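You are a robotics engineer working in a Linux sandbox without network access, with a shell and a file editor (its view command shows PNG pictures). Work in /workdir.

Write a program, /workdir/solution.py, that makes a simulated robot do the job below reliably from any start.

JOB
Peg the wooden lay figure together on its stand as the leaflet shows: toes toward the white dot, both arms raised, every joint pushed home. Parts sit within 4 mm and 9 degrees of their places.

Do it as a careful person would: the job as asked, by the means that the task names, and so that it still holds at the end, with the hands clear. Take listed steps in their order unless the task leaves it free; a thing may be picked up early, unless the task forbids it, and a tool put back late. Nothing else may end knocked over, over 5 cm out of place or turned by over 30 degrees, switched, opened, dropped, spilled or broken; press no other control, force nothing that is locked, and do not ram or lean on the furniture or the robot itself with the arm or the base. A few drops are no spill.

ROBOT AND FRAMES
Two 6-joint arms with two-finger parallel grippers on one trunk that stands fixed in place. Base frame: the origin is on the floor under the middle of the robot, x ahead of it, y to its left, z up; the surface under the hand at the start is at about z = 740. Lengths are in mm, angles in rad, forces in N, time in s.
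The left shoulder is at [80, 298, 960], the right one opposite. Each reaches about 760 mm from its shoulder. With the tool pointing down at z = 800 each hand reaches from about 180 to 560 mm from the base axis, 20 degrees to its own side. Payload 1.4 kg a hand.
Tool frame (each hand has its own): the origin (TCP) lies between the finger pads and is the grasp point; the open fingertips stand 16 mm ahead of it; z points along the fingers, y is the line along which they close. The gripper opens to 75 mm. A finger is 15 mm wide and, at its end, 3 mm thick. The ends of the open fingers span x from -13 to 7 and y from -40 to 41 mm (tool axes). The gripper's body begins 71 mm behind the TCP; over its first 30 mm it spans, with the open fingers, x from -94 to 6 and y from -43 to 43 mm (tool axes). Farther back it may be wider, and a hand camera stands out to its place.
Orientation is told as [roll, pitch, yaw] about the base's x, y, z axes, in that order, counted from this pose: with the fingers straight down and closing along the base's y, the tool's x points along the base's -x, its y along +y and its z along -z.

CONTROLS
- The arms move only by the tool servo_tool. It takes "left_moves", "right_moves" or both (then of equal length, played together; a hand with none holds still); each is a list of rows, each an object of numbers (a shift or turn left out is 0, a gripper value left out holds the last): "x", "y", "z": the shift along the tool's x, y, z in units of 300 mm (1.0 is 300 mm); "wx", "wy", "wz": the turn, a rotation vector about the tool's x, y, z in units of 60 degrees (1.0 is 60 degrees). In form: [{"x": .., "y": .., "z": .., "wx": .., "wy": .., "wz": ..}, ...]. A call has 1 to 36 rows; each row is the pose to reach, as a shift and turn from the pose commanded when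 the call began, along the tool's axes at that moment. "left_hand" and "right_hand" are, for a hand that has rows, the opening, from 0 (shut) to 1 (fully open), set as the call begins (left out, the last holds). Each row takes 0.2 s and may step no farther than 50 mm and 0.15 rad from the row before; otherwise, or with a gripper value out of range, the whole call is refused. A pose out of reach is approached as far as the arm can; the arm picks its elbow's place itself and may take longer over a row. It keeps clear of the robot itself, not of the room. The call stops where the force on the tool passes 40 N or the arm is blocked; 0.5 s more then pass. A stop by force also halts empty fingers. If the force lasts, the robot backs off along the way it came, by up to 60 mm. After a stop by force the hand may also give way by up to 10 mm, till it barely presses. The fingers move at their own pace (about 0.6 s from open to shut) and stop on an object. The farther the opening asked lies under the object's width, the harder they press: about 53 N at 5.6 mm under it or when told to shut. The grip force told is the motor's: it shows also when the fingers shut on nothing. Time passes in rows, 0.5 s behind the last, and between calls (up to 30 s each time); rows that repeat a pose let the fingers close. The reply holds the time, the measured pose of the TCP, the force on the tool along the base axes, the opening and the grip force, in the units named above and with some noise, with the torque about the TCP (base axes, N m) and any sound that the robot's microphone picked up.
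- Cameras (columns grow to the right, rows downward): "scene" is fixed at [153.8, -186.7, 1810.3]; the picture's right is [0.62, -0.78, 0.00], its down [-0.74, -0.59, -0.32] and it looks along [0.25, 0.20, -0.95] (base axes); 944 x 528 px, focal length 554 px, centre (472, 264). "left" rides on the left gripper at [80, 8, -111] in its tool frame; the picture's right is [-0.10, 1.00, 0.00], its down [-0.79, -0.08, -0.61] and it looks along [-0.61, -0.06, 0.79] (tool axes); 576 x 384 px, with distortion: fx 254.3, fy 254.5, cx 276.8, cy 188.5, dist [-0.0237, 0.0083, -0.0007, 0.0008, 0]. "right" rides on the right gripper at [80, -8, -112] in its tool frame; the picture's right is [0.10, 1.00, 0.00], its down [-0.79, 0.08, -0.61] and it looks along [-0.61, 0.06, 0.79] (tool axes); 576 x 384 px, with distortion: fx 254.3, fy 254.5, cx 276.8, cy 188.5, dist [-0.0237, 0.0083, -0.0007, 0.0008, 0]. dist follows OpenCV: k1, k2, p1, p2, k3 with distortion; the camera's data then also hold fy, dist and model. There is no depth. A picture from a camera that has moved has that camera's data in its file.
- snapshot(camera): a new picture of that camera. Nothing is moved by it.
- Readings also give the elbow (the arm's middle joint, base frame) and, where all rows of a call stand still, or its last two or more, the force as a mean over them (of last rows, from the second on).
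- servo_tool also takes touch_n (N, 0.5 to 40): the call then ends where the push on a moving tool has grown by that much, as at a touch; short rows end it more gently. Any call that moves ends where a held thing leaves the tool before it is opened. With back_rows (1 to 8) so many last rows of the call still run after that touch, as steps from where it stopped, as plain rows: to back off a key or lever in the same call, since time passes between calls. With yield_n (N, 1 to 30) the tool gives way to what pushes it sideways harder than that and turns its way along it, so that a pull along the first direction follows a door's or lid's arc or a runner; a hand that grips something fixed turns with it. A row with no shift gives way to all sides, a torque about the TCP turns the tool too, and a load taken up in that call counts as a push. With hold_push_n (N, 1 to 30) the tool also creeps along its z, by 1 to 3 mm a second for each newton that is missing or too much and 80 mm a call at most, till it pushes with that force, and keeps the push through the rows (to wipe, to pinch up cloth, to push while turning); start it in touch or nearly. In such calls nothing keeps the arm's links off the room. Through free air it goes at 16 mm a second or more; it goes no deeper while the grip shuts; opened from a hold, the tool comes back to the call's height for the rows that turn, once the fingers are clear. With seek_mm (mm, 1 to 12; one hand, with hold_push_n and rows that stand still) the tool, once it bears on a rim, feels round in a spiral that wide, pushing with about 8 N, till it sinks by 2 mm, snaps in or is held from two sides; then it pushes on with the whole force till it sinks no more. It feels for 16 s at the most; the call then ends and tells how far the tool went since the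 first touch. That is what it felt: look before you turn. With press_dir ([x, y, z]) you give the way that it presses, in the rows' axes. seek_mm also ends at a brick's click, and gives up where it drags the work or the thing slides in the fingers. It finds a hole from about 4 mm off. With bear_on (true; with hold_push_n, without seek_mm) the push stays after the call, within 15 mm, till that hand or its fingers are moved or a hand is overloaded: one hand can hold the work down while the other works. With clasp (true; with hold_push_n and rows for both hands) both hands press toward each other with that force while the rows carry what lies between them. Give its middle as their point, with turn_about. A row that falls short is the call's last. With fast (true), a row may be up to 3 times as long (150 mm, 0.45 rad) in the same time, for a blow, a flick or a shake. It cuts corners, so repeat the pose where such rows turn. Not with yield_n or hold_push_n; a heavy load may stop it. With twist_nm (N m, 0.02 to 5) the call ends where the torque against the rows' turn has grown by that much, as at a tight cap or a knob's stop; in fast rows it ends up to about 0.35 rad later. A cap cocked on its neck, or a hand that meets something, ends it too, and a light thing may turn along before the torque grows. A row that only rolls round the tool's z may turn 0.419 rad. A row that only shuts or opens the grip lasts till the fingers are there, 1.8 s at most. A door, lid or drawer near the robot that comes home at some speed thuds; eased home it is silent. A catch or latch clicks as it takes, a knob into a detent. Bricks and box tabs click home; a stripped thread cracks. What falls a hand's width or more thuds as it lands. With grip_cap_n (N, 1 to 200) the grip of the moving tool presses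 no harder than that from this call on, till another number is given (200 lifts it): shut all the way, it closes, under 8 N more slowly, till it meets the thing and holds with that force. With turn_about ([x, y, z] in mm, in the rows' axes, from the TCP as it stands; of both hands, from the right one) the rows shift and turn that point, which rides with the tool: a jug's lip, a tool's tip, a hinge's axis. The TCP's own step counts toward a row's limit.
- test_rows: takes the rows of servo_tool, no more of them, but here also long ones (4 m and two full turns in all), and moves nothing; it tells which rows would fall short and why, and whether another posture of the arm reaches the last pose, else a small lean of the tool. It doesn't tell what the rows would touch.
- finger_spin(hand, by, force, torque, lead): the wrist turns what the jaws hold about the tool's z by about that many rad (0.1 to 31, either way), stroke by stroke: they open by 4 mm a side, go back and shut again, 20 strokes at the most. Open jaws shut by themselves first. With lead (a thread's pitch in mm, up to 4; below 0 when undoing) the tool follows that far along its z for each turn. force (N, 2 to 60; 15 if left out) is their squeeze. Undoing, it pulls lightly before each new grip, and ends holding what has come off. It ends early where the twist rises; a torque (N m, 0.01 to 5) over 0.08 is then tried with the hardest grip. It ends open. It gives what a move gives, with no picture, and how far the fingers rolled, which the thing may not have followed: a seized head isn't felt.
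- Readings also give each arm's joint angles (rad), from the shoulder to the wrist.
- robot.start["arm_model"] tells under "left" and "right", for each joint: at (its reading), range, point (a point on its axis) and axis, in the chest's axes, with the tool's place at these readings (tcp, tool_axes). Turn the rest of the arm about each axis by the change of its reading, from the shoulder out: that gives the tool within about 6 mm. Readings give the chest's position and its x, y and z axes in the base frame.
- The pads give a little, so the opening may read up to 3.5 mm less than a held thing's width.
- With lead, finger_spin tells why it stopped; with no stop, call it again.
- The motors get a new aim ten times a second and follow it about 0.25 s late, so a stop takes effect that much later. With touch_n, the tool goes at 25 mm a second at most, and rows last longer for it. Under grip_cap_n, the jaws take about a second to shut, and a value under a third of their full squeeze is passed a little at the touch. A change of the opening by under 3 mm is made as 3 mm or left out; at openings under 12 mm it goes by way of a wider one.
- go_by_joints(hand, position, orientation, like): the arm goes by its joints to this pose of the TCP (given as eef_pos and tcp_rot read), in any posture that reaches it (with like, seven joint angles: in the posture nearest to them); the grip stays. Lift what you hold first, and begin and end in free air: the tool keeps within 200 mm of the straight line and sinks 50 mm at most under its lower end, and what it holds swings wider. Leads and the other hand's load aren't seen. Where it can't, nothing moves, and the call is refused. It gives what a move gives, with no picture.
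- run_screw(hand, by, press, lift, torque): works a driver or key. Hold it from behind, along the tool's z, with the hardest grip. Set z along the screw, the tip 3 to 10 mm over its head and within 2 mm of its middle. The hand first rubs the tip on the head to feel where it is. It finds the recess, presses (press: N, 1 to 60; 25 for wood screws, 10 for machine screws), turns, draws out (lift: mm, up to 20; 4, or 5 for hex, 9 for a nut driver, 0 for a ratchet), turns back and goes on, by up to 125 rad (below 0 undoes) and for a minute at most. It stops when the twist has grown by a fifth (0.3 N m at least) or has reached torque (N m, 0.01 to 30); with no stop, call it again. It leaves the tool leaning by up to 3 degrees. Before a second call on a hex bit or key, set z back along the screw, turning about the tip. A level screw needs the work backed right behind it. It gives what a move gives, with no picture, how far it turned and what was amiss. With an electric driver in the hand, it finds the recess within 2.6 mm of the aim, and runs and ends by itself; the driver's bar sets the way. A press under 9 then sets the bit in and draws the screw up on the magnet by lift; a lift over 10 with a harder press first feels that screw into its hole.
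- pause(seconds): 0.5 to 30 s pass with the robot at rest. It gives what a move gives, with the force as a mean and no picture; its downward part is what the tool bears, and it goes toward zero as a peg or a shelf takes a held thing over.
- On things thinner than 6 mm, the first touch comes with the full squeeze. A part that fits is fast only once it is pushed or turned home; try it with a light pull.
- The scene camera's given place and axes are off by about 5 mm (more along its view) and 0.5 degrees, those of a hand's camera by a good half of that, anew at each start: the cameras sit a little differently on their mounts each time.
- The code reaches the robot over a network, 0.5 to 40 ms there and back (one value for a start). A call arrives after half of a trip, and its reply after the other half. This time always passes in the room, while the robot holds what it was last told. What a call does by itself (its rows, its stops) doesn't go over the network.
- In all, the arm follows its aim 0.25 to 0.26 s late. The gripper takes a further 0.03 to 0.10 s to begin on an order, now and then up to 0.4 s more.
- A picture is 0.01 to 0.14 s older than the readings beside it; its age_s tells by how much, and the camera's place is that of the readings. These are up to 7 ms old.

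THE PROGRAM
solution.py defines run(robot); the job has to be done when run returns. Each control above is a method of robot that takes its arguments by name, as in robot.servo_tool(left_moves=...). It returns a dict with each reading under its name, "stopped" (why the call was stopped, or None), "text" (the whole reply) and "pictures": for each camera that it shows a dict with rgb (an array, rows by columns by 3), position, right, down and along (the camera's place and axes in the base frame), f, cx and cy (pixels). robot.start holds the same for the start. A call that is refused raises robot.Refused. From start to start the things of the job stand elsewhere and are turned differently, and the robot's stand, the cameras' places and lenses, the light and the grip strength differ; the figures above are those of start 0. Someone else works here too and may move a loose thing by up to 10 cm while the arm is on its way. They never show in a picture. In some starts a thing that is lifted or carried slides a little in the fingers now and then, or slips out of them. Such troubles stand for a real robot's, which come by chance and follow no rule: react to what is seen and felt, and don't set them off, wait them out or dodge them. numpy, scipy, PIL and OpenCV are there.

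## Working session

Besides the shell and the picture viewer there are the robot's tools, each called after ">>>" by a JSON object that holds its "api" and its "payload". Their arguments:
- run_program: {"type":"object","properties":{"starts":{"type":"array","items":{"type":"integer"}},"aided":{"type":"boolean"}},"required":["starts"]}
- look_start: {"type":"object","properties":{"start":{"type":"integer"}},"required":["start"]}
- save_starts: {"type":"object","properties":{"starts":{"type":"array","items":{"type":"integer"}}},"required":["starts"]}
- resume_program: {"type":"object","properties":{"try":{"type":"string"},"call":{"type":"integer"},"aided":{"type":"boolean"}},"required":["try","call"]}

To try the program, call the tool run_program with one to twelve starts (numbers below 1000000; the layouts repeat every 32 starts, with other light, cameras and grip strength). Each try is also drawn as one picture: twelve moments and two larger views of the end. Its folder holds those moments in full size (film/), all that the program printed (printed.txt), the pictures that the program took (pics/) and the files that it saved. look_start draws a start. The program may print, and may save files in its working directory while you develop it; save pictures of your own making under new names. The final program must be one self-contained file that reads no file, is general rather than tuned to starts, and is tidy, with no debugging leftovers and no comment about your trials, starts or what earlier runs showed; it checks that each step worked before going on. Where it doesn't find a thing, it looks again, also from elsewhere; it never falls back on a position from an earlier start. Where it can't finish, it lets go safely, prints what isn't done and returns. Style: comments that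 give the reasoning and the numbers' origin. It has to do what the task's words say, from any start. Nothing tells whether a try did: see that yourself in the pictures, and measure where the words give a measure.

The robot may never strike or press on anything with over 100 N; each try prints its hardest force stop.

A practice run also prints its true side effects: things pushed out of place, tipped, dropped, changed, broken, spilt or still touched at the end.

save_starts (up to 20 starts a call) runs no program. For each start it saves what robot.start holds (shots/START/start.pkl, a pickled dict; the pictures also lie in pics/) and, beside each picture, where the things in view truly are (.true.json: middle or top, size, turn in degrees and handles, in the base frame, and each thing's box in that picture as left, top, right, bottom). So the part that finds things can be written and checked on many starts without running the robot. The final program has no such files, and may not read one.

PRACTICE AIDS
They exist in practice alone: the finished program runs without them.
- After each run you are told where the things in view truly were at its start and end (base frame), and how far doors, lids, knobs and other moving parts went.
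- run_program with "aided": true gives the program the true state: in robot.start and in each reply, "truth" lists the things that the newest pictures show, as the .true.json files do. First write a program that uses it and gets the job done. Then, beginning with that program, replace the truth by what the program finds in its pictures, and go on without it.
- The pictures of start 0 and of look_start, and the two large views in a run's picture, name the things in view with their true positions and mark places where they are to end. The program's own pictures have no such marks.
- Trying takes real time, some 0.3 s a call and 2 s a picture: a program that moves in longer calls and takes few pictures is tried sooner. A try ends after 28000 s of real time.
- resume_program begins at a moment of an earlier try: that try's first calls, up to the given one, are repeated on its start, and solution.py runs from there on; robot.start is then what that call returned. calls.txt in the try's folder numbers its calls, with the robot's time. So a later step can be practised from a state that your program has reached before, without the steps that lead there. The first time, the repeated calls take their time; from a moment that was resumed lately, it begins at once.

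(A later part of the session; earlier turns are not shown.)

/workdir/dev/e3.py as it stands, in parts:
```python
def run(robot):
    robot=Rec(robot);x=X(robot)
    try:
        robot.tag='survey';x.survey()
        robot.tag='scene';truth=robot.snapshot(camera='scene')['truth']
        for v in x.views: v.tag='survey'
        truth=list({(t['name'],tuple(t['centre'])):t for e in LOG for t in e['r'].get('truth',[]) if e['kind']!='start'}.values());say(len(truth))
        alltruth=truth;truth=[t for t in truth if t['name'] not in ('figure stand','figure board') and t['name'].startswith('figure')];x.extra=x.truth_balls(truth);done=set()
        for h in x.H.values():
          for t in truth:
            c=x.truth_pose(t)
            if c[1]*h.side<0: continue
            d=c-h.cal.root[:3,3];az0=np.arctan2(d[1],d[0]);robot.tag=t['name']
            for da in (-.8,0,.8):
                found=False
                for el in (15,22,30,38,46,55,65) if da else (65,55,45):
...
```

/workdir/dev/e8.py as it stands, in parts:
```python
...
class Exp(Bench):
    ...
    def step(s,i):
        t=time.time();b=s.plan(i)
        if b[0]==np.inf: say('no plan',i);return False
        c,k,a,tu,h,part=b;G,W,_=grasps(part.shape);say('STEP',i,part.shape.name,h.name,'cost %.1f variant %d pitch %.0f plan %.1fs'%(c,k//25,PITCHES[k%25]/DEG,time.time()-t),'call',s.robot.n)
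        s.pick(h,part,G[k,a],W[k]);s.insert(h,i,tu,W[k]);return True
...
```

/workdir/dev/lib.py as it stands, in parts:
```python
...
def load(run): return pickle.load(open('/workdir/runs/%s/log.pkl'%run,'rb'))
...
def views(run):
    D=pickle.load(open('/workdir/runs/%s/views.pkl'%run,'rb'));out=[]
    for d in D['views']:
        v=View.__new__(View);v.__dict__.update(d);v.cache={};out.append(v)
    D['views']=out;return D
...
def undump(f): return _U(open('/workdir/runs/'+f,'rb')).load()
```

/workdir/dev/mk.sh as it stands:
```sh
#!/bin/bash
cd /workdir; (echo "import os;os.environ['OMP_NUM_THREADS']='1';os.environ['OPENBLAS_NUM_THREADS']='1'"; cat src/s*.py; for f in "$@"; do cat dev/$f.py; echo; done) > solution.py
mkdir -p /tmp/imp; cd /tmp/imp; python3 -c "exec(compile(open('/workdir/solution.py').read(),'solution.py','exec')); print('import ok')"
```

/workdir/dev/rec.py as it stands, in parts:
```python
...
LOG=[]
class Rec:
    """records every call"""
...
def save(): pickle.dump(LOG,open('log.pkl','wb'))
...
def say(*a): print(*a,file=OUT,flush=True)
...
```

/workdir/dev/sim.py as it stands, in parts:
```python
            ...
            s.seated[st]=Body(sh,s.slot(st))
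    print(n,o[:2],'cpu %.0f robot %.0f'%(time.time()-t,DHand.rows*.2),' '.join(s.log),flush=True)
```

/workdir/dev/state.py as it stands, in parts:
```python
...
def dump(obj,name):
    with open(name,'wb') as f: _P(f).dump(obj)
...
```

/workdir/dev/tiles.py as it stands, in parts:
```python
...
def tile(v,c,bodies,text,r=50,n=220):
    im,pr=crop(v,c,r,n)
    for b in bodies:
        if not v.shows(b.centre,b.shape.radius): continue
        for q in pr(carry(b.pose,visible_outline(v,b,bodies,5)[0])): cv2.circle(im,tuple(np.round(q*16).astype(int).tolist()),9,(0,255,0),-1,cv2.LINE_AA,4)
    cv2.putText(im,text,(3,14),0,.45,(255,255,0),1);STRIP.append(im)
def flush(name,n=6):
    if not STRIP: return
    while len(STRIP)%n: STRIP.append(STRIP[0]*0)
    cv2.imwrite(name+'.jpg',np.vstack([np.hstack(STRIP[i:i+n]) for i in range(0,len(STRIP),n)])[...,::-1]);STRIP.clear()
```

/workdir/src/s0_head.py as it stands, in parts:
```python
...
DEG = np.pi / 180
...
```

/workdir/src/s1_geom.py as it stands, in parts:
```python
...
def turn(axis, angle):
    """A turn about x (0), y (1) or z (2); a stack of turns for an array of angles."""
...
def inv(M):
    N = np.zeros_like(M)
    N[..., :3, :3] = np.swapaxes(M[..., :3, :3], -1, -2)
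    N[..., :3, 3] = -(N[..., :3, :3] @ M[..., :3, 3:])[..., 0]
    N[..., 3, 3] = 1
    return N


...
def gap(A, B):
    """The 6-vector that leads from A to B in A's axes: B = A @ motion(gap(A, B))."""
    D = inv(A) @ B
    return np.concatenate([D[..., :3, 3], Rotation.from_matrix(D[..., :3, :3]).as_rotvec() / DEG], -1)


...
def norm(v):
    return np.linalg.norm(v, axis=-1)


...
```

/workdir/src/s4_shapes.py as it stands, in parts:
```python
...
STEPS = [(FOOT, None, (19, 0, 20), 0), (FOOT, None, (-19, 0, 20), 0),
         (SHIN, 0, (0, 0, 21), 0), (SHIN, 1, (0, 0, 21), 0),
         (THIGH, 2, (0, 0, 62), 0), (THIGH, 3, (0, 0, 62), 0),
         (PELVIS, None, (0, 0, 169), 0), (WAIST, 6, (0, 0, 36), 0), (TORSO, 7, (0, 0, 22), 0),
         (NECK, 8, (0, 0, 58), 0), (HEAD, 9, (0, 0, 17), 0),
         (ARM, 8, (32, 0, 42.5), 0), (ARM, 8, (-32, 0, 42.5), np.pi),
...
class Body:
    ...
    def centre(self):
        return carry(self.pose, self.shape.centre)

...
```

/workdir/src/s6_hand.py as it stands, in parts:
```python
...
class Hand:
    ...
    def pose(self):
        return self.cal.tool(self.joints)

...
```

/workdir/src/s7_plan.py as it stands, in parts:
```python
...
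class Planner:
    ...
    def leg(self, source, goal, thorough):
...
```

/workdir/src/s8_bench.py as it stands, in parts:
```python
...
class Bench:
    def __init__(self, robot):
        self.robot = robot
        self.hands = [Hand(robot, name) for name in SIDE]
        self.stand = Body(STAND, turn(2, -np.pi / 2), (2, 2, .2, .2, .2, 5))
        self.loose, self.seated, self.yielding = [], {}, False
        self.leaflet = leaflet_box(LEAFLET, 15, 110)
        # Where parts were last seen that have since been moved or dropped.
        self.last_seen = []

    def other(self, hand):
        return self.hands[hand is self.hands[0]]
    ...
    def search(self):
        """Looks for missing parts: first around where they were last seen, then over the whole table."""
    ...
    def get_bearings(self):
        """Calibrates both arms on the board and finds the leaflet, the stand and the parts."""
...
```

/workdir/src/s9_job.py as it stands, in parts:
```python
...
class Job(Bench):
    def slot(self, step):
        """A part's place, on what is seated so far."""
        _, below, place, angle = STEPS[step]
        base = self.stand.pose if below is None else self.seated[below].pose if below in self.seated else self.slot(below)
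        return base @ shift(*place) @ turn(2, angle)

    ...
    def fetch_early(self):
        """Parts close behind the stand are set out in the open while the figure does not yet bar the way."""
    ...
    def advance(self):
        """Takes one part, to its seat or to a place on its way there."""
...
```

```bash
cd /workdir; cat /tmp/s1.txt | tail -3; cat /tmp/s2.txt | tail -2
sed -i 's/        self.last_seen = \[\]\n\n    def other/XX/' src/s8_bench.py
python3 - <<'E'
p='/workdir/src/s8_bench.py';s=open(p).read()
s=s.replace("""        self.last_seen = []

    def other""","""        self.last_seen, self.fetched = [], []

    def other""")
open(p,'w').write(s)
E
cat > dev/aid.py <<'E'
import traceback,resource
def deg(x): return round(float(x)/DEG)
class Aid(Job):
    origin=None;step=None
    def seen(s,since=0):
        return list({(t['name'],tuple(t['centre'])):t for e in LOG[since:] for t in e['r'].get('truth',[]) if e['kind']!='start'}.values())
    def at(s): return 'call %d t %.0f'%(s.robot.n,next((e['r']['clock'] for e in LOG[::-1] if e['r'].get('clock') is not None),0))
    def show(s,r=100,c=(0,0)):
        if s.origin is not None: say('   truth',*['%s(%d %d %d y%d t%d)'%(t['name'][7:11],*np.round(np.array(t['centre'])-s.origin),t['yaw'],t['tilt']) for t in sorted(s.seen(-2),key=lambda t:t['centre'][2]) if t['name'][7:] in BYNAME and norm((np.array(t['centre'])-s.origin)[:2]-c[:2])<r])
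    def start(s):
        s.get_bearings();T=s.seen();b=[t for t in T if t['name']=='figure stand']
        if b: s.origin=np.array([*b[0]['centre'][:2],751.])
        say('origin',s.origin,len(s.loose),'stand',gap(turn(2,-np.pi/2),s.stand.pose),'%.2f'%s.stand.support,s.at())
    def take_stock(s,views):
        k=len(s.loose);m=[x.name for x in s.missing];Job.take_stock(s,views)
        say('STOCK',len(views),'views; wanted',m if len(m)<6 else len(m),'found',*['%s(%d %d t%d s%.2f)'%(b.shape.name[:4],*b.centre[:2],deg(b.tilt),b.support) for b in s.loose[k:]],s.at())
    def pick(s,part,leg):
        say('PICK',part.shape.name,leg.hand.name,part.centre.round(),'pitch',deg(np.arccos(-leg.grasp[2,2])),'w %.0f/%.0f'%(leg.width,leg.opening),'cost %.1f'%leg.cost,s.at());p0=part.pose
        s.step=None
        try: r=Job.pick(s,part,leg)
        finally:
            if STRIP: flush('p%04d'%s.robot.n)
        if r: say('   width',leg.hand.width,'hold',gap(inv(leg.grasp),leg.hand.hold).round(1),'%.2f'%part.support)
        else: say('   not taken',gap(p0,part.pose).round(1),'%.2f'%part.support,part.points)
        return r
    def grip(s,hand,part,view,leg):
        say('   grip; support %.2f'%part.support,part.points);s.show(25,part.centre);tile(view,part.centre,[part],'g%d'%s.robot.n);return Job.grip(s,hand,part,view,leg)
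    def look(s,*a,**k):
        s.view=Job.look(s,*a,**k);return s.view
    def measure_hold(s,h):
        Job.measure_hold(s,h);tile(s.view,h.held.centre,[h.held],'h%d'%s.robot.n)
    def put_down(s,h,pose):
        p=h.held;say('   put down at',pose[:3,3].round(),s.at());Job.put_down(s,h,pose);say('   ',gap(pose,p.pose).round(1),'%.2f'%p.support);s.show(25,p.centre);tile(s.view,p.centre,[p],'d%d'%s.robot.n);flush('d%04d'%s.robot.n)
    def hand_over(s,leg):
        say('   hand over; pitch',deg(np.arccos(-leg.relay.grasp[2,2])),s.at());s.step=None
        try: Job.hand_over(s,leg)
        finally: flush('o%04d'%s.robot.n)
        h=leg.relay.hand;say('   width',h.width,leg.relay.width,'hold',gap(inv(leg.relay.grasp),h.hold).round(1),'%.2f'%h.held.support)
    def seat(s,h,step,pose):
        s.step=step;s.twist=turn(2,gap(s.slot(step),pose)[5]*DEG);say('   SEAT',step,s.at())
        try: Job.seat(s,h,step,pose)
        finally: s.show(120);flush('s%04d_%02d'%(s.robot.n,step))
    def observe(s,part,spread,learn=False):
        if s.step is None:
            p0=part.pose;views=Job.observe(s,part,spread,learn);say('     o',gap(p0,part.pose).round(1),'%.2f'%part.support)
            for v in views.values(): tile(v,part.centre,[part],'%d'%s.robot.n)
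            return views
        par=s.seated.get(STEPS[s.step][1],s.stand);p0=par.pose;views=Job.observe(s,part,spread,learn);h=[x for x in s.hands if x.held is part]
        say('     e',gap(s.slot(s.step),part.pose@inv(s.twist)).round(1),'%.2f'%part.support,'par',gap(p0,par.pose).round(1),'%.2f'%par.support,h[0].force if h else '')
        for v in views.values(): tile(v,s.slot(s.step)[:3,3]+[0,0,10],[part]+s.figure,'%d'%s.robot.n)
        return views
RESUME=None;LAST=17
def run(robot):
    robot=Rec(robot)
    if RESUME: s=undump(RESUME,robot);robot.n=s.n;robot.last=robot.start
    else: s=Aid(robot);s.start();s.search();s.fetch_early()
    for k in range(40):
        if len(s.seated)>=LAST: break
        s.n=robot.n;s.view=None;dump(s,'call%04d.pkl'%s.n)
        try: s.advance()
        except Trouble as e:
            say('TROUBLE',e,s.at());print(e,len(s.seated));break
        except Exception:
            say(traceback.format_exc());print('crash');break
    else: print('out of rounds')
    say('END',len(s.seated),s.at(),'cpu %.0f'%time.process_time(),'MB',resource.getrusage(0).ru_maxrss//1024);save()
E
bash dev/mk.sh rec state tiles aid cfg
```

```text
5 [410. -70.] cpu 59 robot 549 footR52 footL52 shinR60 shinL52 thigL60 thigR45 pelvR7(down) pelvR38 waisR45 torsL128(over) torsR52 neckR45 headR45 armR45 armR38 foreR38 foreL52 handL45 handR0(down) handR38
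6 [410.  80.] cpu 62 robot 572 footL52 footR0(down) footR52 shinL60 shinR52 thigR38 thigL105(down) thigL83 pelvL7(down) pelvR38 waisL45 torsL38 neckL38 headR45 armL52 armR45 foreL38 foreR52 handL38 handR60
9 [460.  30.] cpu 45 robot 507 footR52 footR0(down) footL52 shinL52 shinR60 thigL38 thigR38 pelvL30 waisL45 torsL45 neckL45 headR45 armR52 armL45 foreL52 foreL38 handR52 handL52
11 [560. -20.] cpu 34 robot 527 footR52 footL0(down) footL52 shinL60 shinR60 thigL52 thigR52 pelvR45 waisL60 torsL60 neckR52 headR52 armR0(over) armL98 armL0(over) armR90 foreL52 foreR52 handR52 handL52
12 [510.  80.] cpu 55 robot 498 footL52 footL8(down) footR52 shinR60 shinL60 thigL45 thigR52 pelvL52 waisL45 torsL45 neckL45 headL45 armL52 armL52(over) armR98 foreL38 foreR52 handL45 handL60
import ok
```

>>> {"api": "run_program", "payload": {"starts": [0,3,4,9], "aided": true}}

```text
start 0: the program ran to its end; ended at 258 s after 180 calls; force stops 0; side effects: lf stand is still touched; lf foot0 is still touched; picture: runs/017_start0/film.png
truly, at the start (base frame, mm): figure foot middle [470.0, 405.0, 767.0], turned -90.0 degrees; figure foot middle [410.0, 1.0, 767.0], turned 33.0 degrees; figure shin middle [635.0, 268.0, 777.0], turned 5.0 degrees; figure shin middle [350.0, 65.0, 788.0], turned -87.0 degrees; figure thigh middle [551.0, 342.0, 790.0], turned -38.0 degrees; figure thigh middle [331.0, -84.0, 790.0], turned 55.0 degrees; figure pelvis middle [301.0, 221.0, 775.0], turned 165.0 degrees; figure waist ball middle [500.0, -91.0, 768.0], turned -3.0 degrees; figure torso middle [339.0, 443.0, 786.0], turned -79.0 degrees; figure neck middle [575.0, 279.0, 765.0], turned -2.0 degrees; figure head middle [504.0, -266.0, 773.0], turned 149.0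 degrees; figure arm middle [376.0, 272.0, 766.0], turned -177.0 degrees; figure arm middle [390.0, -234.0, 766.0], turned -118.0 degrees; figure forearm middle [396.0, 351.0, 779.0], turned -102.0 degrees; figure forearm middle [506.0, -161.0, 779.0], turned -2.0 degrees; figure hand middle [568.0, 407.0, 769.0], turned 62.0 degrees
truly, at the end (base frame, mm): figure foot middle [492.0, 61.0, 801.0], turned -90.0 degrees; figure foot middle [494.0, 99.0, 787.0], turned -90.0 degrees; figure shin middle [635.0, 268.0, 777.0], turned 5.0 degrees; figure shin middle [350.0, 65.0, 788.0], turned -87.0 degrees; figure thigh middle [551.0, 342.0, 790.0], turned -38.0 degrees; figure thigh middle [331.0, -84.0, 790.0], turned 55.0 degrees; figure pelvis middle [301.0, 221.0, 775.0], turned 165.0 degrees; figure waist ball middle [500.0, -91.0, 768.0], turned -3.0 degrees; figure torso middle [339.0, 443.0, 786.0], turned -79.0 degrees; figure neck middle [575.0, 279.0, 765.0], turned -2.0 degrees; figure head middle [504.0, -266.0, 773.0], turned 149.0 degrees; figure arm middle [376.0, 273.0, 766.0], turned -177.0 degrees; figure arm middle [390.0, -234.0, 766.0], turned -118.0 degrees; figure forearm middle [396.0, 351.0, 779.0], turned -102.0 degrees; figure forearm middle [506.0, -161.0, 779.0], turned -2.0 degrees; figure hand middle [568.0, 407.0, 769.0], turned 62.0 degrees
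the foot does not find its peg 1

start 3: the program ran to its end; ended at 82 s after 57 calls; force stops 0; side effects: lf foot0 is still touched; picture: runs/017_start3/film.png
truly, at the start (base frame, mm): figure foot middle [458.0, 325.0, 767.0], turned -96.0 degrees; figure foot middle [528.0, -257.0, 767.0], turned -52.0 degrees; figure shin middle [540.0, 418.0, 788.0], turned 160.0 degrees; figure shin middle [525.0, -112.0, 788.0], turned 35.0 degrees; figure thigh middle [597.0, 451.0, 790.0], turned -55.0 degrees; figure thigh middle [435.0, 98.0, 790.0], turned 26.0 degrees; figure pelvis middle [340.0, -114.0, 775.0], turned 158.0 degrees; figure waist ball middle [452.0, -55.0, 768.0], turned -151.0 degrees; figure torso middle [605.0, 324.0, 786.0], turned 165.0 degrees; figure neck middle [597.0, 257.0, 765.0], turned -114.0 degrees; figure head middle [520.0, -20.0, 773.0], turned -176.0 degrees; figure arm middle [696.0, 208.0, 755.0], turned 61.0 degrees; figure arm middle [429.0, -3.0, 766.0], turned -9.0 degrees; figure forearm middle [547.0, 190.0, 779.0], turned 149.0 degrees; figure forearm middle [583.0, -263.0, 779.0], turned 148.0 degrees; figure hand middle [395.0, 423.0, 769.0], turned -119.0 degrees
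truly, at the end (base frame, mm): figure foot middle [456.0, 325.0, 802.0], turned -94.0 degrees; figure foot middle [528.0, -257.0, 767.0], turned -52.0 degrees; figure shin middle [540.0, 418.0, 788.0], turned 160.0 degrees; figure shin middle [525.0, -112.0, 788.0], turned 35.0 degrees; figure thigh middle [597.0, 451.0, 790.0], turned -55.0 degrees; figure thigh middle [435.0, 98.0, 790.0], turned 26.0 degrees; figure pelvis middle [340.0, -114.0, 775.0], turned 158.0 degrees; figure waist ball middle [452.0, -55.0, 768.0], turned -151.0 degrees; figure torso middle [605.0, 324.0, 786.0], turned 165.0 degrees; figure neck middle [597.0, 257.0, 765.0], turned -114.0 degrees; figure head middle [520.0, -20.0, 773.0], turned -176.0 degrees; figure arm middle [696.0, 208.0, 755.0], turned 61.0 degrees; figure arm middle [429.0, -3.0, 766.0], turned -9.0 degrees; figure forearm middle [547.0, 190.0, 779.0], turned 149.0 degrees; figure forearm middle [583.0, -263.0, 779.0], turned 148.0 degrees; figure hand middle [395.0, 423.0, 769.0], turned -119.0 degrees
the foot can be put nowhere as it is held 0

start 4: the program ran to its end; ended at 295 s after 173 calls; force stops 0; side effects: none; picture: runs/017_start4/film.png
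truly, at the start (base frame, mm): figure foot middle [358.0, 265.0, 767.0], turned 59.0 degrees; figure foot middle [460.0, -184.0, 767.0], turned 144.0 degrees; figure shin middle [590.0, 338.0, 777.0], turned 54.0 degrees; figure shin middle [447.0, -91.0, 788.0], turned 148.0 degrees; figure thigh middle [366.0, 432.0, 790.0], turned 62.0 degrees; figure thigh middle [341.0, 27.0, 790.0], turned -3.0 degrees; figure pelvis middle [252.0, -28.0, 775.0], turned 171.0 degrees; figure waist ball middle [347.0, -200.0, 768.0], turned 2.0 degrees; figure torso middle [417.0, 350.0, 786.0], turned -169.0 degrees; figure neck middle [588.0, 279.0, 754.0], turned -43.0 degrees; figure head middle [333.0, -30.0, 773.0], turned 24.0 degrees; figure arm middle [267.0, 301.0, 766.0], turned -87.0 degrees; figure arm middle [296.0, -269.0, 766.0], turned 55.0 degrees; figure forearm middle [570.0, 453.0, 768.0], turned -169.0 degrees; figure forearm middle [384.0, -141.0, 779.0], turned 103.0 degrees; figure hand middle [593.0, 386.0, 746.0], turned 85.0 degrees
truly, at the end (base frame, mm): figure foot middle [444.0, 100.0, 787.0], turned -92.0 degrees; figure foot middle [453.0, -222.0, 767.0], turned -125.0 degrees; figure shin middle [590.0, 338.0, 777.0], turned 54.0 degrees; figure shin middle [447.0, -91.0, 788.0], turned 148.0 degrees; figure thigh middle [366.0, 432.0, 790.0], turned 62.0 degrees; figure thigh middle [341.0, 27.0, 790.0], turned -3.0 degrees; figure pelvis middle [252.0, -28.0, 775.0], turned 171.0 degrees; figure waist ball middle [347.0, -200.0, 768.0], turned 2.0 degrees; figure torso middle [417.0, 350.0, 786.0], turned -169.0 degrees; figure neck middle [588.0, 279.0, 754.0], turned -43.0 degrees; figure head middle [333.0, -30.0, 773.0], turned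 24.0 degrees; figure arm middle [267.0, 301.0, 766.0], turned -87.0 degrees; figure arm middle [296.0, -269.0, 766.0], turned 55.0 degrees; figure forearm middle [570.0, 453.0, 768.0], turned -169.0 degrees; figure forearm middle [384.0, -141.0, 779.0], turned 103.0 degrees; figure hand middle [593.0, 386.0, 746.0], turned 85.0 degrees
the fingers closed to 3.6 mm on the foot, not to 18 1

start 9: the program ran to its end; ended at 109 s after 61 calls; force stops 0; side effects: none; picture: runs/017_start9/film.png
truly, at the start (base frame, mm): figure foot middle [492.0, 223.0, 767.0], turned -110.0 degrees; figure foot middle [387.0, -105.0, 767.0], turned 37.0 degrees; figure shin middle [587.0, 118.0, 777.0], turned -55.0 degrees; figure shin middle [548.0, 30.0, 788.0], turned -84.0 degrees; figure thigh middle [427.0, 400.0, 790.0], turned -64.0 degrees; figure thigh middle [286.0, -313.0, 790.0], turned -19.0 degrees; figure pelvis middle [225.0, -182.0, 772.0], turned 16.0 degrees; figure waist ball middle [279.0, -27.0, 768.0], turned 116.0 degrees; figure torso middle [521.0, 373.0, 786.0], turned -75.0 degrees; figure neck middle [602.0, 264.0, 754.0], turned -98.0 degrees; figure head middle [420.0, -302.0, 773.0], turned 165.0 degrees; figure arm middle [346.0, 378.0, 766.0], turned -166.0 degrees; figure arm middle [324.0, -140.0, 766.0], turned -109.0 degrees; figure forearm middle [474.0, 138.0, 779.0], turned -135.0 degrees; figure forearm middle [338.0, 27.0, 779.0], turned 114.0 degrees; figure hand middle [501.0, 300.0, 769.0], turned 87.0 degrees
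truly, at the end (base frame, mm): figure foot middle [496.0, 229.0, 767.0], turned -103.0 degrees; figure shin middle [587.0, 118.0, 777.0], turned -55.0 degrees; figure shin middle [548.0, 30.0, 788.0], turned -84.0 degrees; figure thigh middle [427.0, 400.0, 790.0], turned -65.0 degrees; figure thigh middle [286.0, -313.0, 790.0], turned -19.0 degrees; figure pelvis middle [225.0, -182.0, 772.0], turned 16.0 degrees; figure waist ball middle [279.0, -27.0, 768.0], turned 116.0 degrees; figure torso middle [521.0, 373.0, 786.0], turned -75.0 degrees; figure neck middle [602.0, 264.0, 754.0], turned -98.0 degrees; figure head middle [420.0, -302.0, 773.0], turned 165.0 degrees; figure arm middle [346.0, 378.0, 766.0], turned -167.0 degrees; figure arm middle [324.0, -140.0, 766.0], turned -109.0 degrees; figure forearm middle [474.0, 138.0, 779.0], turned -135.0 degrees; figure forearm middle [338.0, 27.0, 779.0], turned 114.0 degrees; figure hand middle [501.0, 300.0, 769.0], turned 87.0 degrees; figure hand middle [352.0, -286.0, 769.0], turned 29.0 degrees
the foot has left the right hand 0
```

```bash
cd /workdir; for s in 0 3 4 9; do echo == $s; cat runs/017_start$s/out.txt | cut -c1-200; ls runs/017_start$s/*.jpg | xargs -n1 basename | tr '\n' ' '; done
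```

```text
== 0
STOCK 22 views; wanted 17 found hand(34 -253 t0 s0.96) wais(-7 -170 t1 s0.96) head(-3 -345 t1 s0.88) fore(-1 -240 t0 s0.97) arm(-118 -314 t1 s0.96) foot(-98 -78 t1 s0.90) foot(-38 324 t1 s0.91) shin(-
origin [508.  80. 751.] 17 stand [-0.18  0.07  0.21  0.05 -0.05  0.07] 0.84 call 43 t 50
PICK foot left [-98. -79.  16.] pitch 52 w 18/38 cost 2.6 call 43 t 50
   grip; support 0.92 91
   truth foot(-98 -79 16 y33 t0)
   width 15.5 hold [-5.7  0.3 -1.9  0.6  3.4  7. ] 0.87
   SEAT 1 call 50 t 77
     e [-10.    2.1  23.1   1.    1.   -0.8] 0.83 par [-0.1  0.  -0.  -0.  -0.2 -0.4] 0.69 [-3.8 -0.2  0.3]
     e [-0.7  0.1 12.9  0.   0.2  0.6] 0.60 par [-0.   0.  -0.  -0.  -0.1 -0.1] 0.54 [-2.6 -0.2  0.5]
     e [ 0.1  2.  10.7  0.2 -0.3  0.6] 0.82 par [ 0.  -0.  -0.1  0.1  0.1  0.3] 0.53 [0.2 2.  6.7]
     e [ 0.   1.4 12.5  0.1  0.3 -1.9] 0.56 par [-0.   0.  -0.   0.  -0.1  0.2] 0.58 [-0.6  0.   1.9]
     e [ 1.   2.1 12.1  1.1 -0.5  0.1] 0.69 par [-0.   0.  -0.  -0.  -0.   0.1] 0.51 [-3.6 -0.1  0. ]
     e [ 0.6  1.3 13.5  0.4 -0.2  0.1] 0.70 par [-0.   0.1 -0.1 -0.  -0.  -0. ] 0.62 [-1.5  0.1  0.4]
     e [-0.   0.6 11.7  0.2  0.2 -0.5] 0.65 par [-0.   0.  -0.1  0.   0.  -0.1] 0.65 [-4.4 -0.8  0.8]
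     e [-0.3  0.6  5.8  0.   0.1 -0.4] 0.72 par [-0.  -0.1 -0.  -0.   0.   0. ] 0.60 [0.3 0.7 1.5]
     e [ 0.1  0.1 -1.  -0.1 -0.3  1.1] 0.84 par [-0.1  0.   0.   0.   0.1 -0.1] 0.75 
   truth foot(-14 19 36 y-90 t0)
PICK foot left [-38. 325.  16.] pitch 0 w 18/38 cost 1.0 call 82 t 113
   grip; support 0.80 75
   truth foot(-38 325 16 y-90 t0)
   width 17.1 hold [-0.5  2.3 -2.3  4.6 -0.8 -1. ] 0.76
   put down at [-108.   83.   -0.] call 88 t 140
    [ 0.1 -1.7 -0.6  0.5  0.6  2.2] 0.80
   truth foot(-122 90 16 y-118 t0)
PICK foot right [-122.   90.   16.] pitch 52 w 18/38 cost 3.8 call 96 t 160
   grip; support 0.95 94
   truth foot(-122 90 16 y-118 t0)
   width 14.6 hold [ 6.3 -3.8 -0.6 -0.5  0.3 -2.9] 0.90
   put down at [ -78. -142.   -0.] call 103 t 174
    [ 1.2  0.5 -0.3  0.1 -0.2 -2.7] 0.94
   truth foot(-89 -137 16 y-122 t0)
PICK foot right [ -90. -136.   16.] pitch 52 w 18/38 cost 3.8 call 110 t 186
   grip; support 0.89 93
   truth foot(-89 -137 16 y-122 t0)
   width 15.1 hold [ 2.8 -1.6 -1.5  1.4  1.9  5.4] 0.79
   put down at [-108.   83.   -0.] call 116 t 192
    [-0.2 -2.6  0.1  0.5  0.7  2.4] 0.90
   truth foot(-123 89 16 y-118 t0)
PICK foot right [-123.   91.   16.] pitch 52 w 18/38 cost 3.8 call 123 t 203
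   grip; support 0.95 94
   truth foot(-123 89 16 y-118 t0)
   width 14.6 hold [ 5.3 -3.5 -1.4 -1.1  0.5 -4.2] 0.92
   put down at [ -78. -142.   -0.] call 129 t 210
    [ 1.6  2.  -0.4  0.5  0.5 -5.4] 0.94
   truth foot(-89 -137 16 y-124 t0)
PICK foot right [ -89. -136.   16.] pitch 52 w 18/38 cost 3.9 call 136 t 221
   grip; support 0.94 85
   truth foot(-89 -137 16 y-124 t0)
   width 14.6 hold [ 5.9 -4.1 -1.8 -3.1 -1.8 -1.5] 0.82
   SEAT 0 call 142 t 228
     e [10.9  3.  24.8  0.8 -0.4 -2.3] 0.89 par [ 0.1 -0.4  0.   0.1  0.   0.1] 0.73 [-2.7 -2.4  0.6]
     e [-1.2 -1.3 12.8 -0.2  0.1  0. ] 0.82 par [ 0.1 -0.   0.   0.1 -0.   0.3] 0.45 [-0.7 -0.6  0.6]
     e [-0.3 -0.6 12.4 -0.5 -0.1  0.8] 0.78 par [ 0.2 -0.2 -0.   0.1 -0.  -0.7] 0.53 [0.7 0.3 0.6]
     e [ 1.2  4.3 10.5  1.1  0.7 -0.7] 0.92 par [-0.1 -0.2 -0.  -0.1 -0.1  0.4] 0.65 [-1.7 -1.8  4.3]
     e [-0.2  0.  12.6 -0.4 -0.5  0.1] 0.77 par [ 0.1 -0.3  0.   0.1 -0.1 -0.4] 0.58 [-1.5 -1.1  1.2]
     e [ 1.1 -0.5  9.3  0.3 -0.1 -1.2] 0.89 par [-0.1 -0.  -0.  -0.1 -0.1  1.1] 0.68 [-3.7 -4.   7. ]
     e [ 0.5 -0.3 12.5  0.4  0.3 -1.1] 0.83 par [ 0.1 -0.2 -0.   0.1 -0.1  0.2] 0.63 [-0.9 -1.6  1.5]
     e [ 0.8 -0.9  8.5 -0.3  0.3  0.6] 0.89 par [-0.  -0.1 -0.  -0.  -0.1 -0.1] 0.58 [-7.3 -7.7  8.2]
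     e [ 0.7 -1.  11.1  0.3  0.3 -1.6] 0.91 par [ 0.1 -0.2 -0.  -0.  -0.   0.1] 0.62 [0.  0.1 1.6]
     e [-0.1 -0.8 13.6  0.2  0.4 -0.3] 0.86 par [ 0.1  0.  -0.  -0.  -0.  -0.1] 0.59 [ 0.  -0.2  1.5]
     e [ 1.4  0.1  9.3 -0.1  0.3 -0.1] 0.95 par [-0.2  0.1 -0.1 -0.1  0.1  0.9] 0.63 [-7.1 -8.   9.3]
   truth foot(-14 19 36 y-90 t0) foot(-14 -21 47 y-89 t0) foot(-16 -19 50 y-90 t1)
TROUBLE the foot does not find its peg call 180 t 258
END 1 call 180 t 258 cpu 59 MB 419
d0096.jpg d0110.jpg d0123.jpg d0136.jpg p0050.jpg p0088.jpg p0103.jpg p0116.jpg p0129.jpg p0142.jpg s0082_01.jpg s0180_00.jpg == 3
STOCK 26 views; wanted 17 found hand(-135 -209 t2 s0.97) wais(-105 -134 t1 s0.94) hand(-162 343 t2 s0.97) foot(-99 244 t0 s0.87) shin(-17 338 t1 s0.96) pelv(-218 -193 t2 s0.92) head(-37 -99 t2 s0.87) 
origin [558.  80. 751.] 17 stand [-0.08  0.08 -0.1   0.05 -0.1  -0.18] 0.83 call 51 t 59
PICK foot left [-100.  244.   16.] pitch 52 w 18/38 cost 3.8 call 51 t 59
   grip; support 0.85 94
   truth foot(-100 245 16 y-96 t0)
   width 15.5 hold [-9.1 -3.8  1.6 -2.4 13.5  3. ] 0.82
TROUBLE the foot can be put nowhere as it is held call 57 t 82
END 0 call 57 t 82 cpu 20 MB 444
p0057.jpg == 4
STOCK 22 views; wanted 17 found hand(-59 -100 t2 s0.97) wais(-110 -279 t1 s0.96) head(-125 -110 t1 s0.96) foot(-99 184 t1 s0.94) tors(-41 270 t1 s0.93) shin(-10 -170 t0 s0.98) arm(-190 220 t1 s0.97) f
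origin [458.  80. 751.] 16 stand [-0.15  0.08  0.05  0.09  0.03 -0.11] 0.82 call 82 t 171
STOCK 18 views; wanted ['forearm'] found fore(111 373 t1 s0.74) call 119 t 215
PICK foot left [-100.  185.   16.] pitch 52 w 18/38 cost 2.8 call 119 t 215
   grip; support 0.91 88
   truth foot(-100 185 16 y59 t0)
   width 14.5 hold [-6.4  0.3 -1.9  0.8  3.6  3.2] 0.89
   SEAT 1 call 125 t 228
     e [-13.3  -1.2  21.1   0.1   2.1   1.8] 0.87 par [ 0.1 -0.4  0.   0.  -0.1 -0. ] 0.76 [-1.2  0.9  1.1]
     e [-2.2 -0.6 11.4  0.1  1.1  1.4] 0.79 par [ 0.1 -0.1  0.   0.  -0.  -0.6] 0.79 [-2.6 -0.7  1.4]
     e [-0.8 -2.2 12.   0.1  0.5 -0.2] 0.84 par [ 0.  -0.  -0.  -0.  -0.   0.4] 0.79 [1.3 0.  0. ]
     e [-0.8 -0.5 12.8  0.   0.3  0.3] 0.79 par [ 0.1 -0.2 -0.   0.  -0.  -0.3] 0.76 [-0.4 -0.5  0.6]
     e [ 0.6  0.8  8.7 -0.4  1.2 -0.5] 0.82 par [ 0.2  0.  -0.   0.1  0.   0. ] 0.71 [-3.6  1.7  5.1]
     e [-0.4 -0.  13.6  0.2  1.2 -0.1] 0.80 par [ 0.1 -0.   0.   0.1  0.1 -0.1] 0.71 [0.  0.8 1.1]
     e [-0.3 -0.   4.2  0.7  0.5 -0.3] 0.76 par [-0.1  0.   0.  -0.1  0.1  0.1] 0.69 [-0.3  0.   1.8]
     e [-0.1 -0.  -1.1 -0.2 -0.  -0.5] 0.87 par [-0.1  0.2  0.  -0.   0.   0.2] 0.83 
   truth foot(-14 20 36 y-92 t0)
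PICK foot right [   2. -265.   16.] pitch 52 w 18/38 cost 4.2 call 154 t 262
   grip; support 0.95 90
   truth foot(2 -264 16 y144 t0)
   width 14.9 hold [ 6.3 -3.4 -0.5 -0.6 -1.7 -5.5] 0.91
   put down at [  12. -307.   -0.] call 160 t 273
    [ 0.7 -0.9 -1.4 -0.1 -0.3 -3.7] 0.74
   truth foot(-2 -300 16 y-122 t0)
PICK foot right [  -1. -299.   15.] pitch 52 w 18/38 cost 3.8 call 167 t 287
   grip; support 0.95 92
   truth foot(-2 -300 16 y-122 t0)
TROUBLE the fingers closed to 3.6 mm on the foot, not to 18 call 173 t 295
END 1 call 173 t 295 cpu 41 MB 411
d0167.jpg p0125.jpg p0160.jpg p0173.jpg s0154_01.jpg == 9
STOCK 24 views; wanted 17 found arm(-111 348 t1 s0.98) hand(-106 -315 t2 s0.95) head(-38 -331 t2 s0.96) wais(-178 -56 t0 s0.90) foot(-71 -135 t0 s0.90) hand(42 270 t1 s0.96) arm(-133 -169 t1 s0.98) fo
origin None 17 stand [-0.19  0.12 -0.07  0.07  0.05 -0.04] 0.83 call 55 t 89
PICK foot right [ 34. 193.  16.] pitch 52 w 18/38 cost 6.4 call 55 t 89
   grip; support 0.94 93
TROUBLE the foot has left the right hand call 61 t 109
END 0 call 61 t 109 cpu 28 MB 431
p0061.jpg 
```

```bash
cd /workdir; python3 - <<'E'
import cv2,numpy as np
fs=['0/p0050','0/p0088','0/p0103','0/p0142','3/p0057','4/p0125','4/p0173','9/p0061']
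ims=[cv2.imread('runs/017_start%s.jpg'%f)[:,:440] for f in fs]
ims=[cv2.resize(i,None,fx=1.5,fy=1.5) for i in ims]
cv2.imwrite('v/a.jpg',np.vstack([np.hstack(ims[i:i+2]) for i in range(0,8,2)]))
E
```

```text
(no output)
```

View /workdir/v/a.jpg

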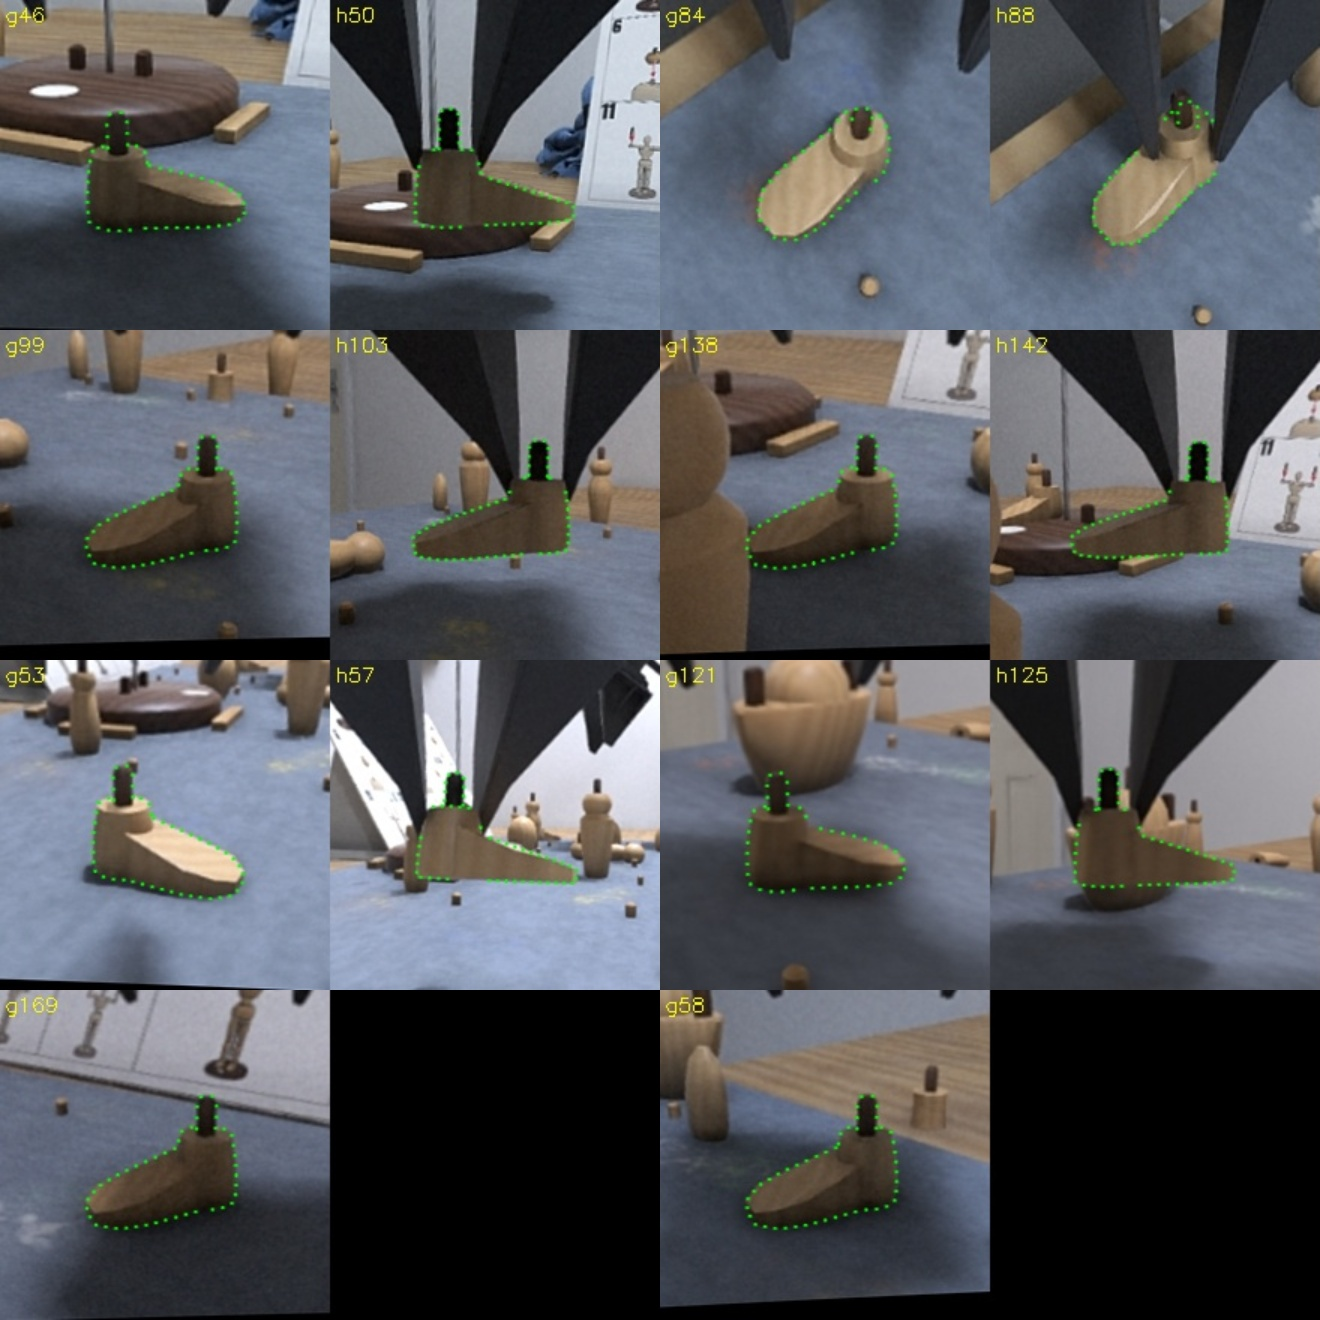

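```bash
cd /workdir; cat > dev/q1.py <<'E'
exec(open('/workdir/dev/lib.py').read())
for run,a,b in (('017_start0',46,50),('017_start0',99,103),('017_start0',138,142),('017_start3',53,57),('017_start4',121,125)):
    L=load(run);print(run)
    for e in L[a-1:b+1]:
        r=e['r'];k=e['kw'];h='left' if any('left' in str(x) for x in list(k)+[k.get('camera')]) else 'right'
        if e['kind']=='snapshot': print('   ',e['n'],'snap',[(t['centre'],t['yaw'],t['tilt']) for t in r['truth'] if t['name']=='figure foot'])
        else: print('   ',e['n'],r[h+'_eef_pos'],r[h+'_tcp_rot'],r[h+'_force'],r[h+'_grip_width'],len(k[h+'_moves']))
E
python3 dev/q1.py
```

```text
017_start0
    45 [374.3, -7.9, 827.5] [0.051, -0.916, 0.498] [-1.1, 2.0, 0.1] 37.9 20
    46 snap [([470.0, 405.0, 767.0], -90.0, 0), ([410.0, 1.0, 767.0], 33.0, 0)]
    47 [395.3, 8.3, 776.5] [0.049, -0.904, 0.471] [-1.2, 0.2, 0.8] 37.9 6
    48 [398.3, 9.7, 779.2] [0.056, -0.925, 0.464] [-0.8, -0.2, 4.2] 15.5 1
    49 [398.1, 11.6, 812.0] [0.066, -0.923, 0.457] [0.1, -0.5, -1.8] 15.5 4
    50 snap [([470.0, 405.0, 767.0], -90.0, 0), ([410.0, 2.0, 799.0], 34.0, 1)]
017_start0
    98 [361.7, 157.6, 847.3] [0.145, -0.99, 0.442] [-1.7, -1.5, 1.0] 37.9 22
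    99 snap [([386.0, 170.0, 767.0], -118.0, 0), ([494.0, 99.0, 787.0], -90.0, 0)]
    100 [386.7, 171.3, 795.0] [0.131, -0.974, 0.462] [-2.3, -3.1, 0.8] 37.9 6
    101 [387.8, 173.5, 797.1] [0.14, -0.979, 0.457] [-1.0, -2.7, 2.1] 14.6 1
    102 [388.8, 173.0, 829.6] [0.138, -0.977, 0.459] [1.0, 1.3, -2.4] 14.6 4
    103 snap [([384.0, 168.0, 799.0], -122.0, 1), ([494.0, 99.0, 787.0], -90.0, 0)]
017_start0
    137 [394.6, -69.7, 842.8] [0.087, -0.995, 0.359] [1.3, 0.4, 0.0] 37.5 3
    138 snap [([419.0, -57.0, 767.0], -124.0, 0), ([494.0, 99.0, 787.0], -90.0, 0)]
    139 [419.2, -58.0, 792.7] [0.073, -0.99, 0.401] [-2.1, -0.9, 1.8] 37.5 6
    140 [422.8, -55.9, 796.0] [0.084, -1.007, 0.393] [-1.8, -1.2, 2.1] 14.6 1
    141 [423.3, -55.9, 830.4] [0.084, -1.003, 0.395] [0.3, -0.3, -2.3] 14.6 4
    142 snap [([418.0, -55.0, 803.0], -128.0, 3), ([494.0, 99.0, 787.0], -90.0, 0)]
017_start3
    52 [458.2, 352.6, 829.0] [-0.046, -0.935, -1.089] [-2.5, -1.0, 0.8] 38.0 15
    53 snap [([458.0, 325.0, 767.0], -96.0, 0), ([528.0, -257.0, 767.0], -52.0, 0)]
    54 [467.9, 330.1, 777.3] [-0.067, -0.946, -1.073] [-0.4, -0.1, 1.2] 38.0 6
    55 [469.9, 327.8, 779.6] [-0.063, -0.97, -1.075] [-1.5, 0.5, 3.7] 15.5 1
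    56 [469.5, 327.2, 813.6] [-0.065, -0.97, -1.075] [0.5, 0.5, -0.8] 15.5 4
    57 snap [([456.0, 325.0, 802.0], -94.0, 11), ([528.0, -257.0, 767.0], -52.0, 0)]
017_start4
    120 [323.5, 240.9, 826.0] [0.077, -0.916, 0.914] [0.2, 1.1, 1.4] 38.0 14
    121 snap [([358.0, 265.0, 767.0], 59.0, 0), ([460.0, -184.0, 767.0], 144.0, 0)]
    122 [338.3, 265.5, 777.2] [0.07, -0.914, 0.915] [-0.8, -0.2, 1.1] 38.0 6
    123 [341.3, 266.4, 779.7] [0.057, -0.937, 0.925] [-2.1, 0.4, 4.7] 14.5 1
    124 [341.5, 267.4, 814.2] [0.073, -0.932, 0.908] [0.6, 0.0, -2.3] 14.5 4
    125 snap [([358.0, 265.0, 801.0], 62.0, 3), ([460.0, -184.0, 767.0], 144.0, 0)]
```

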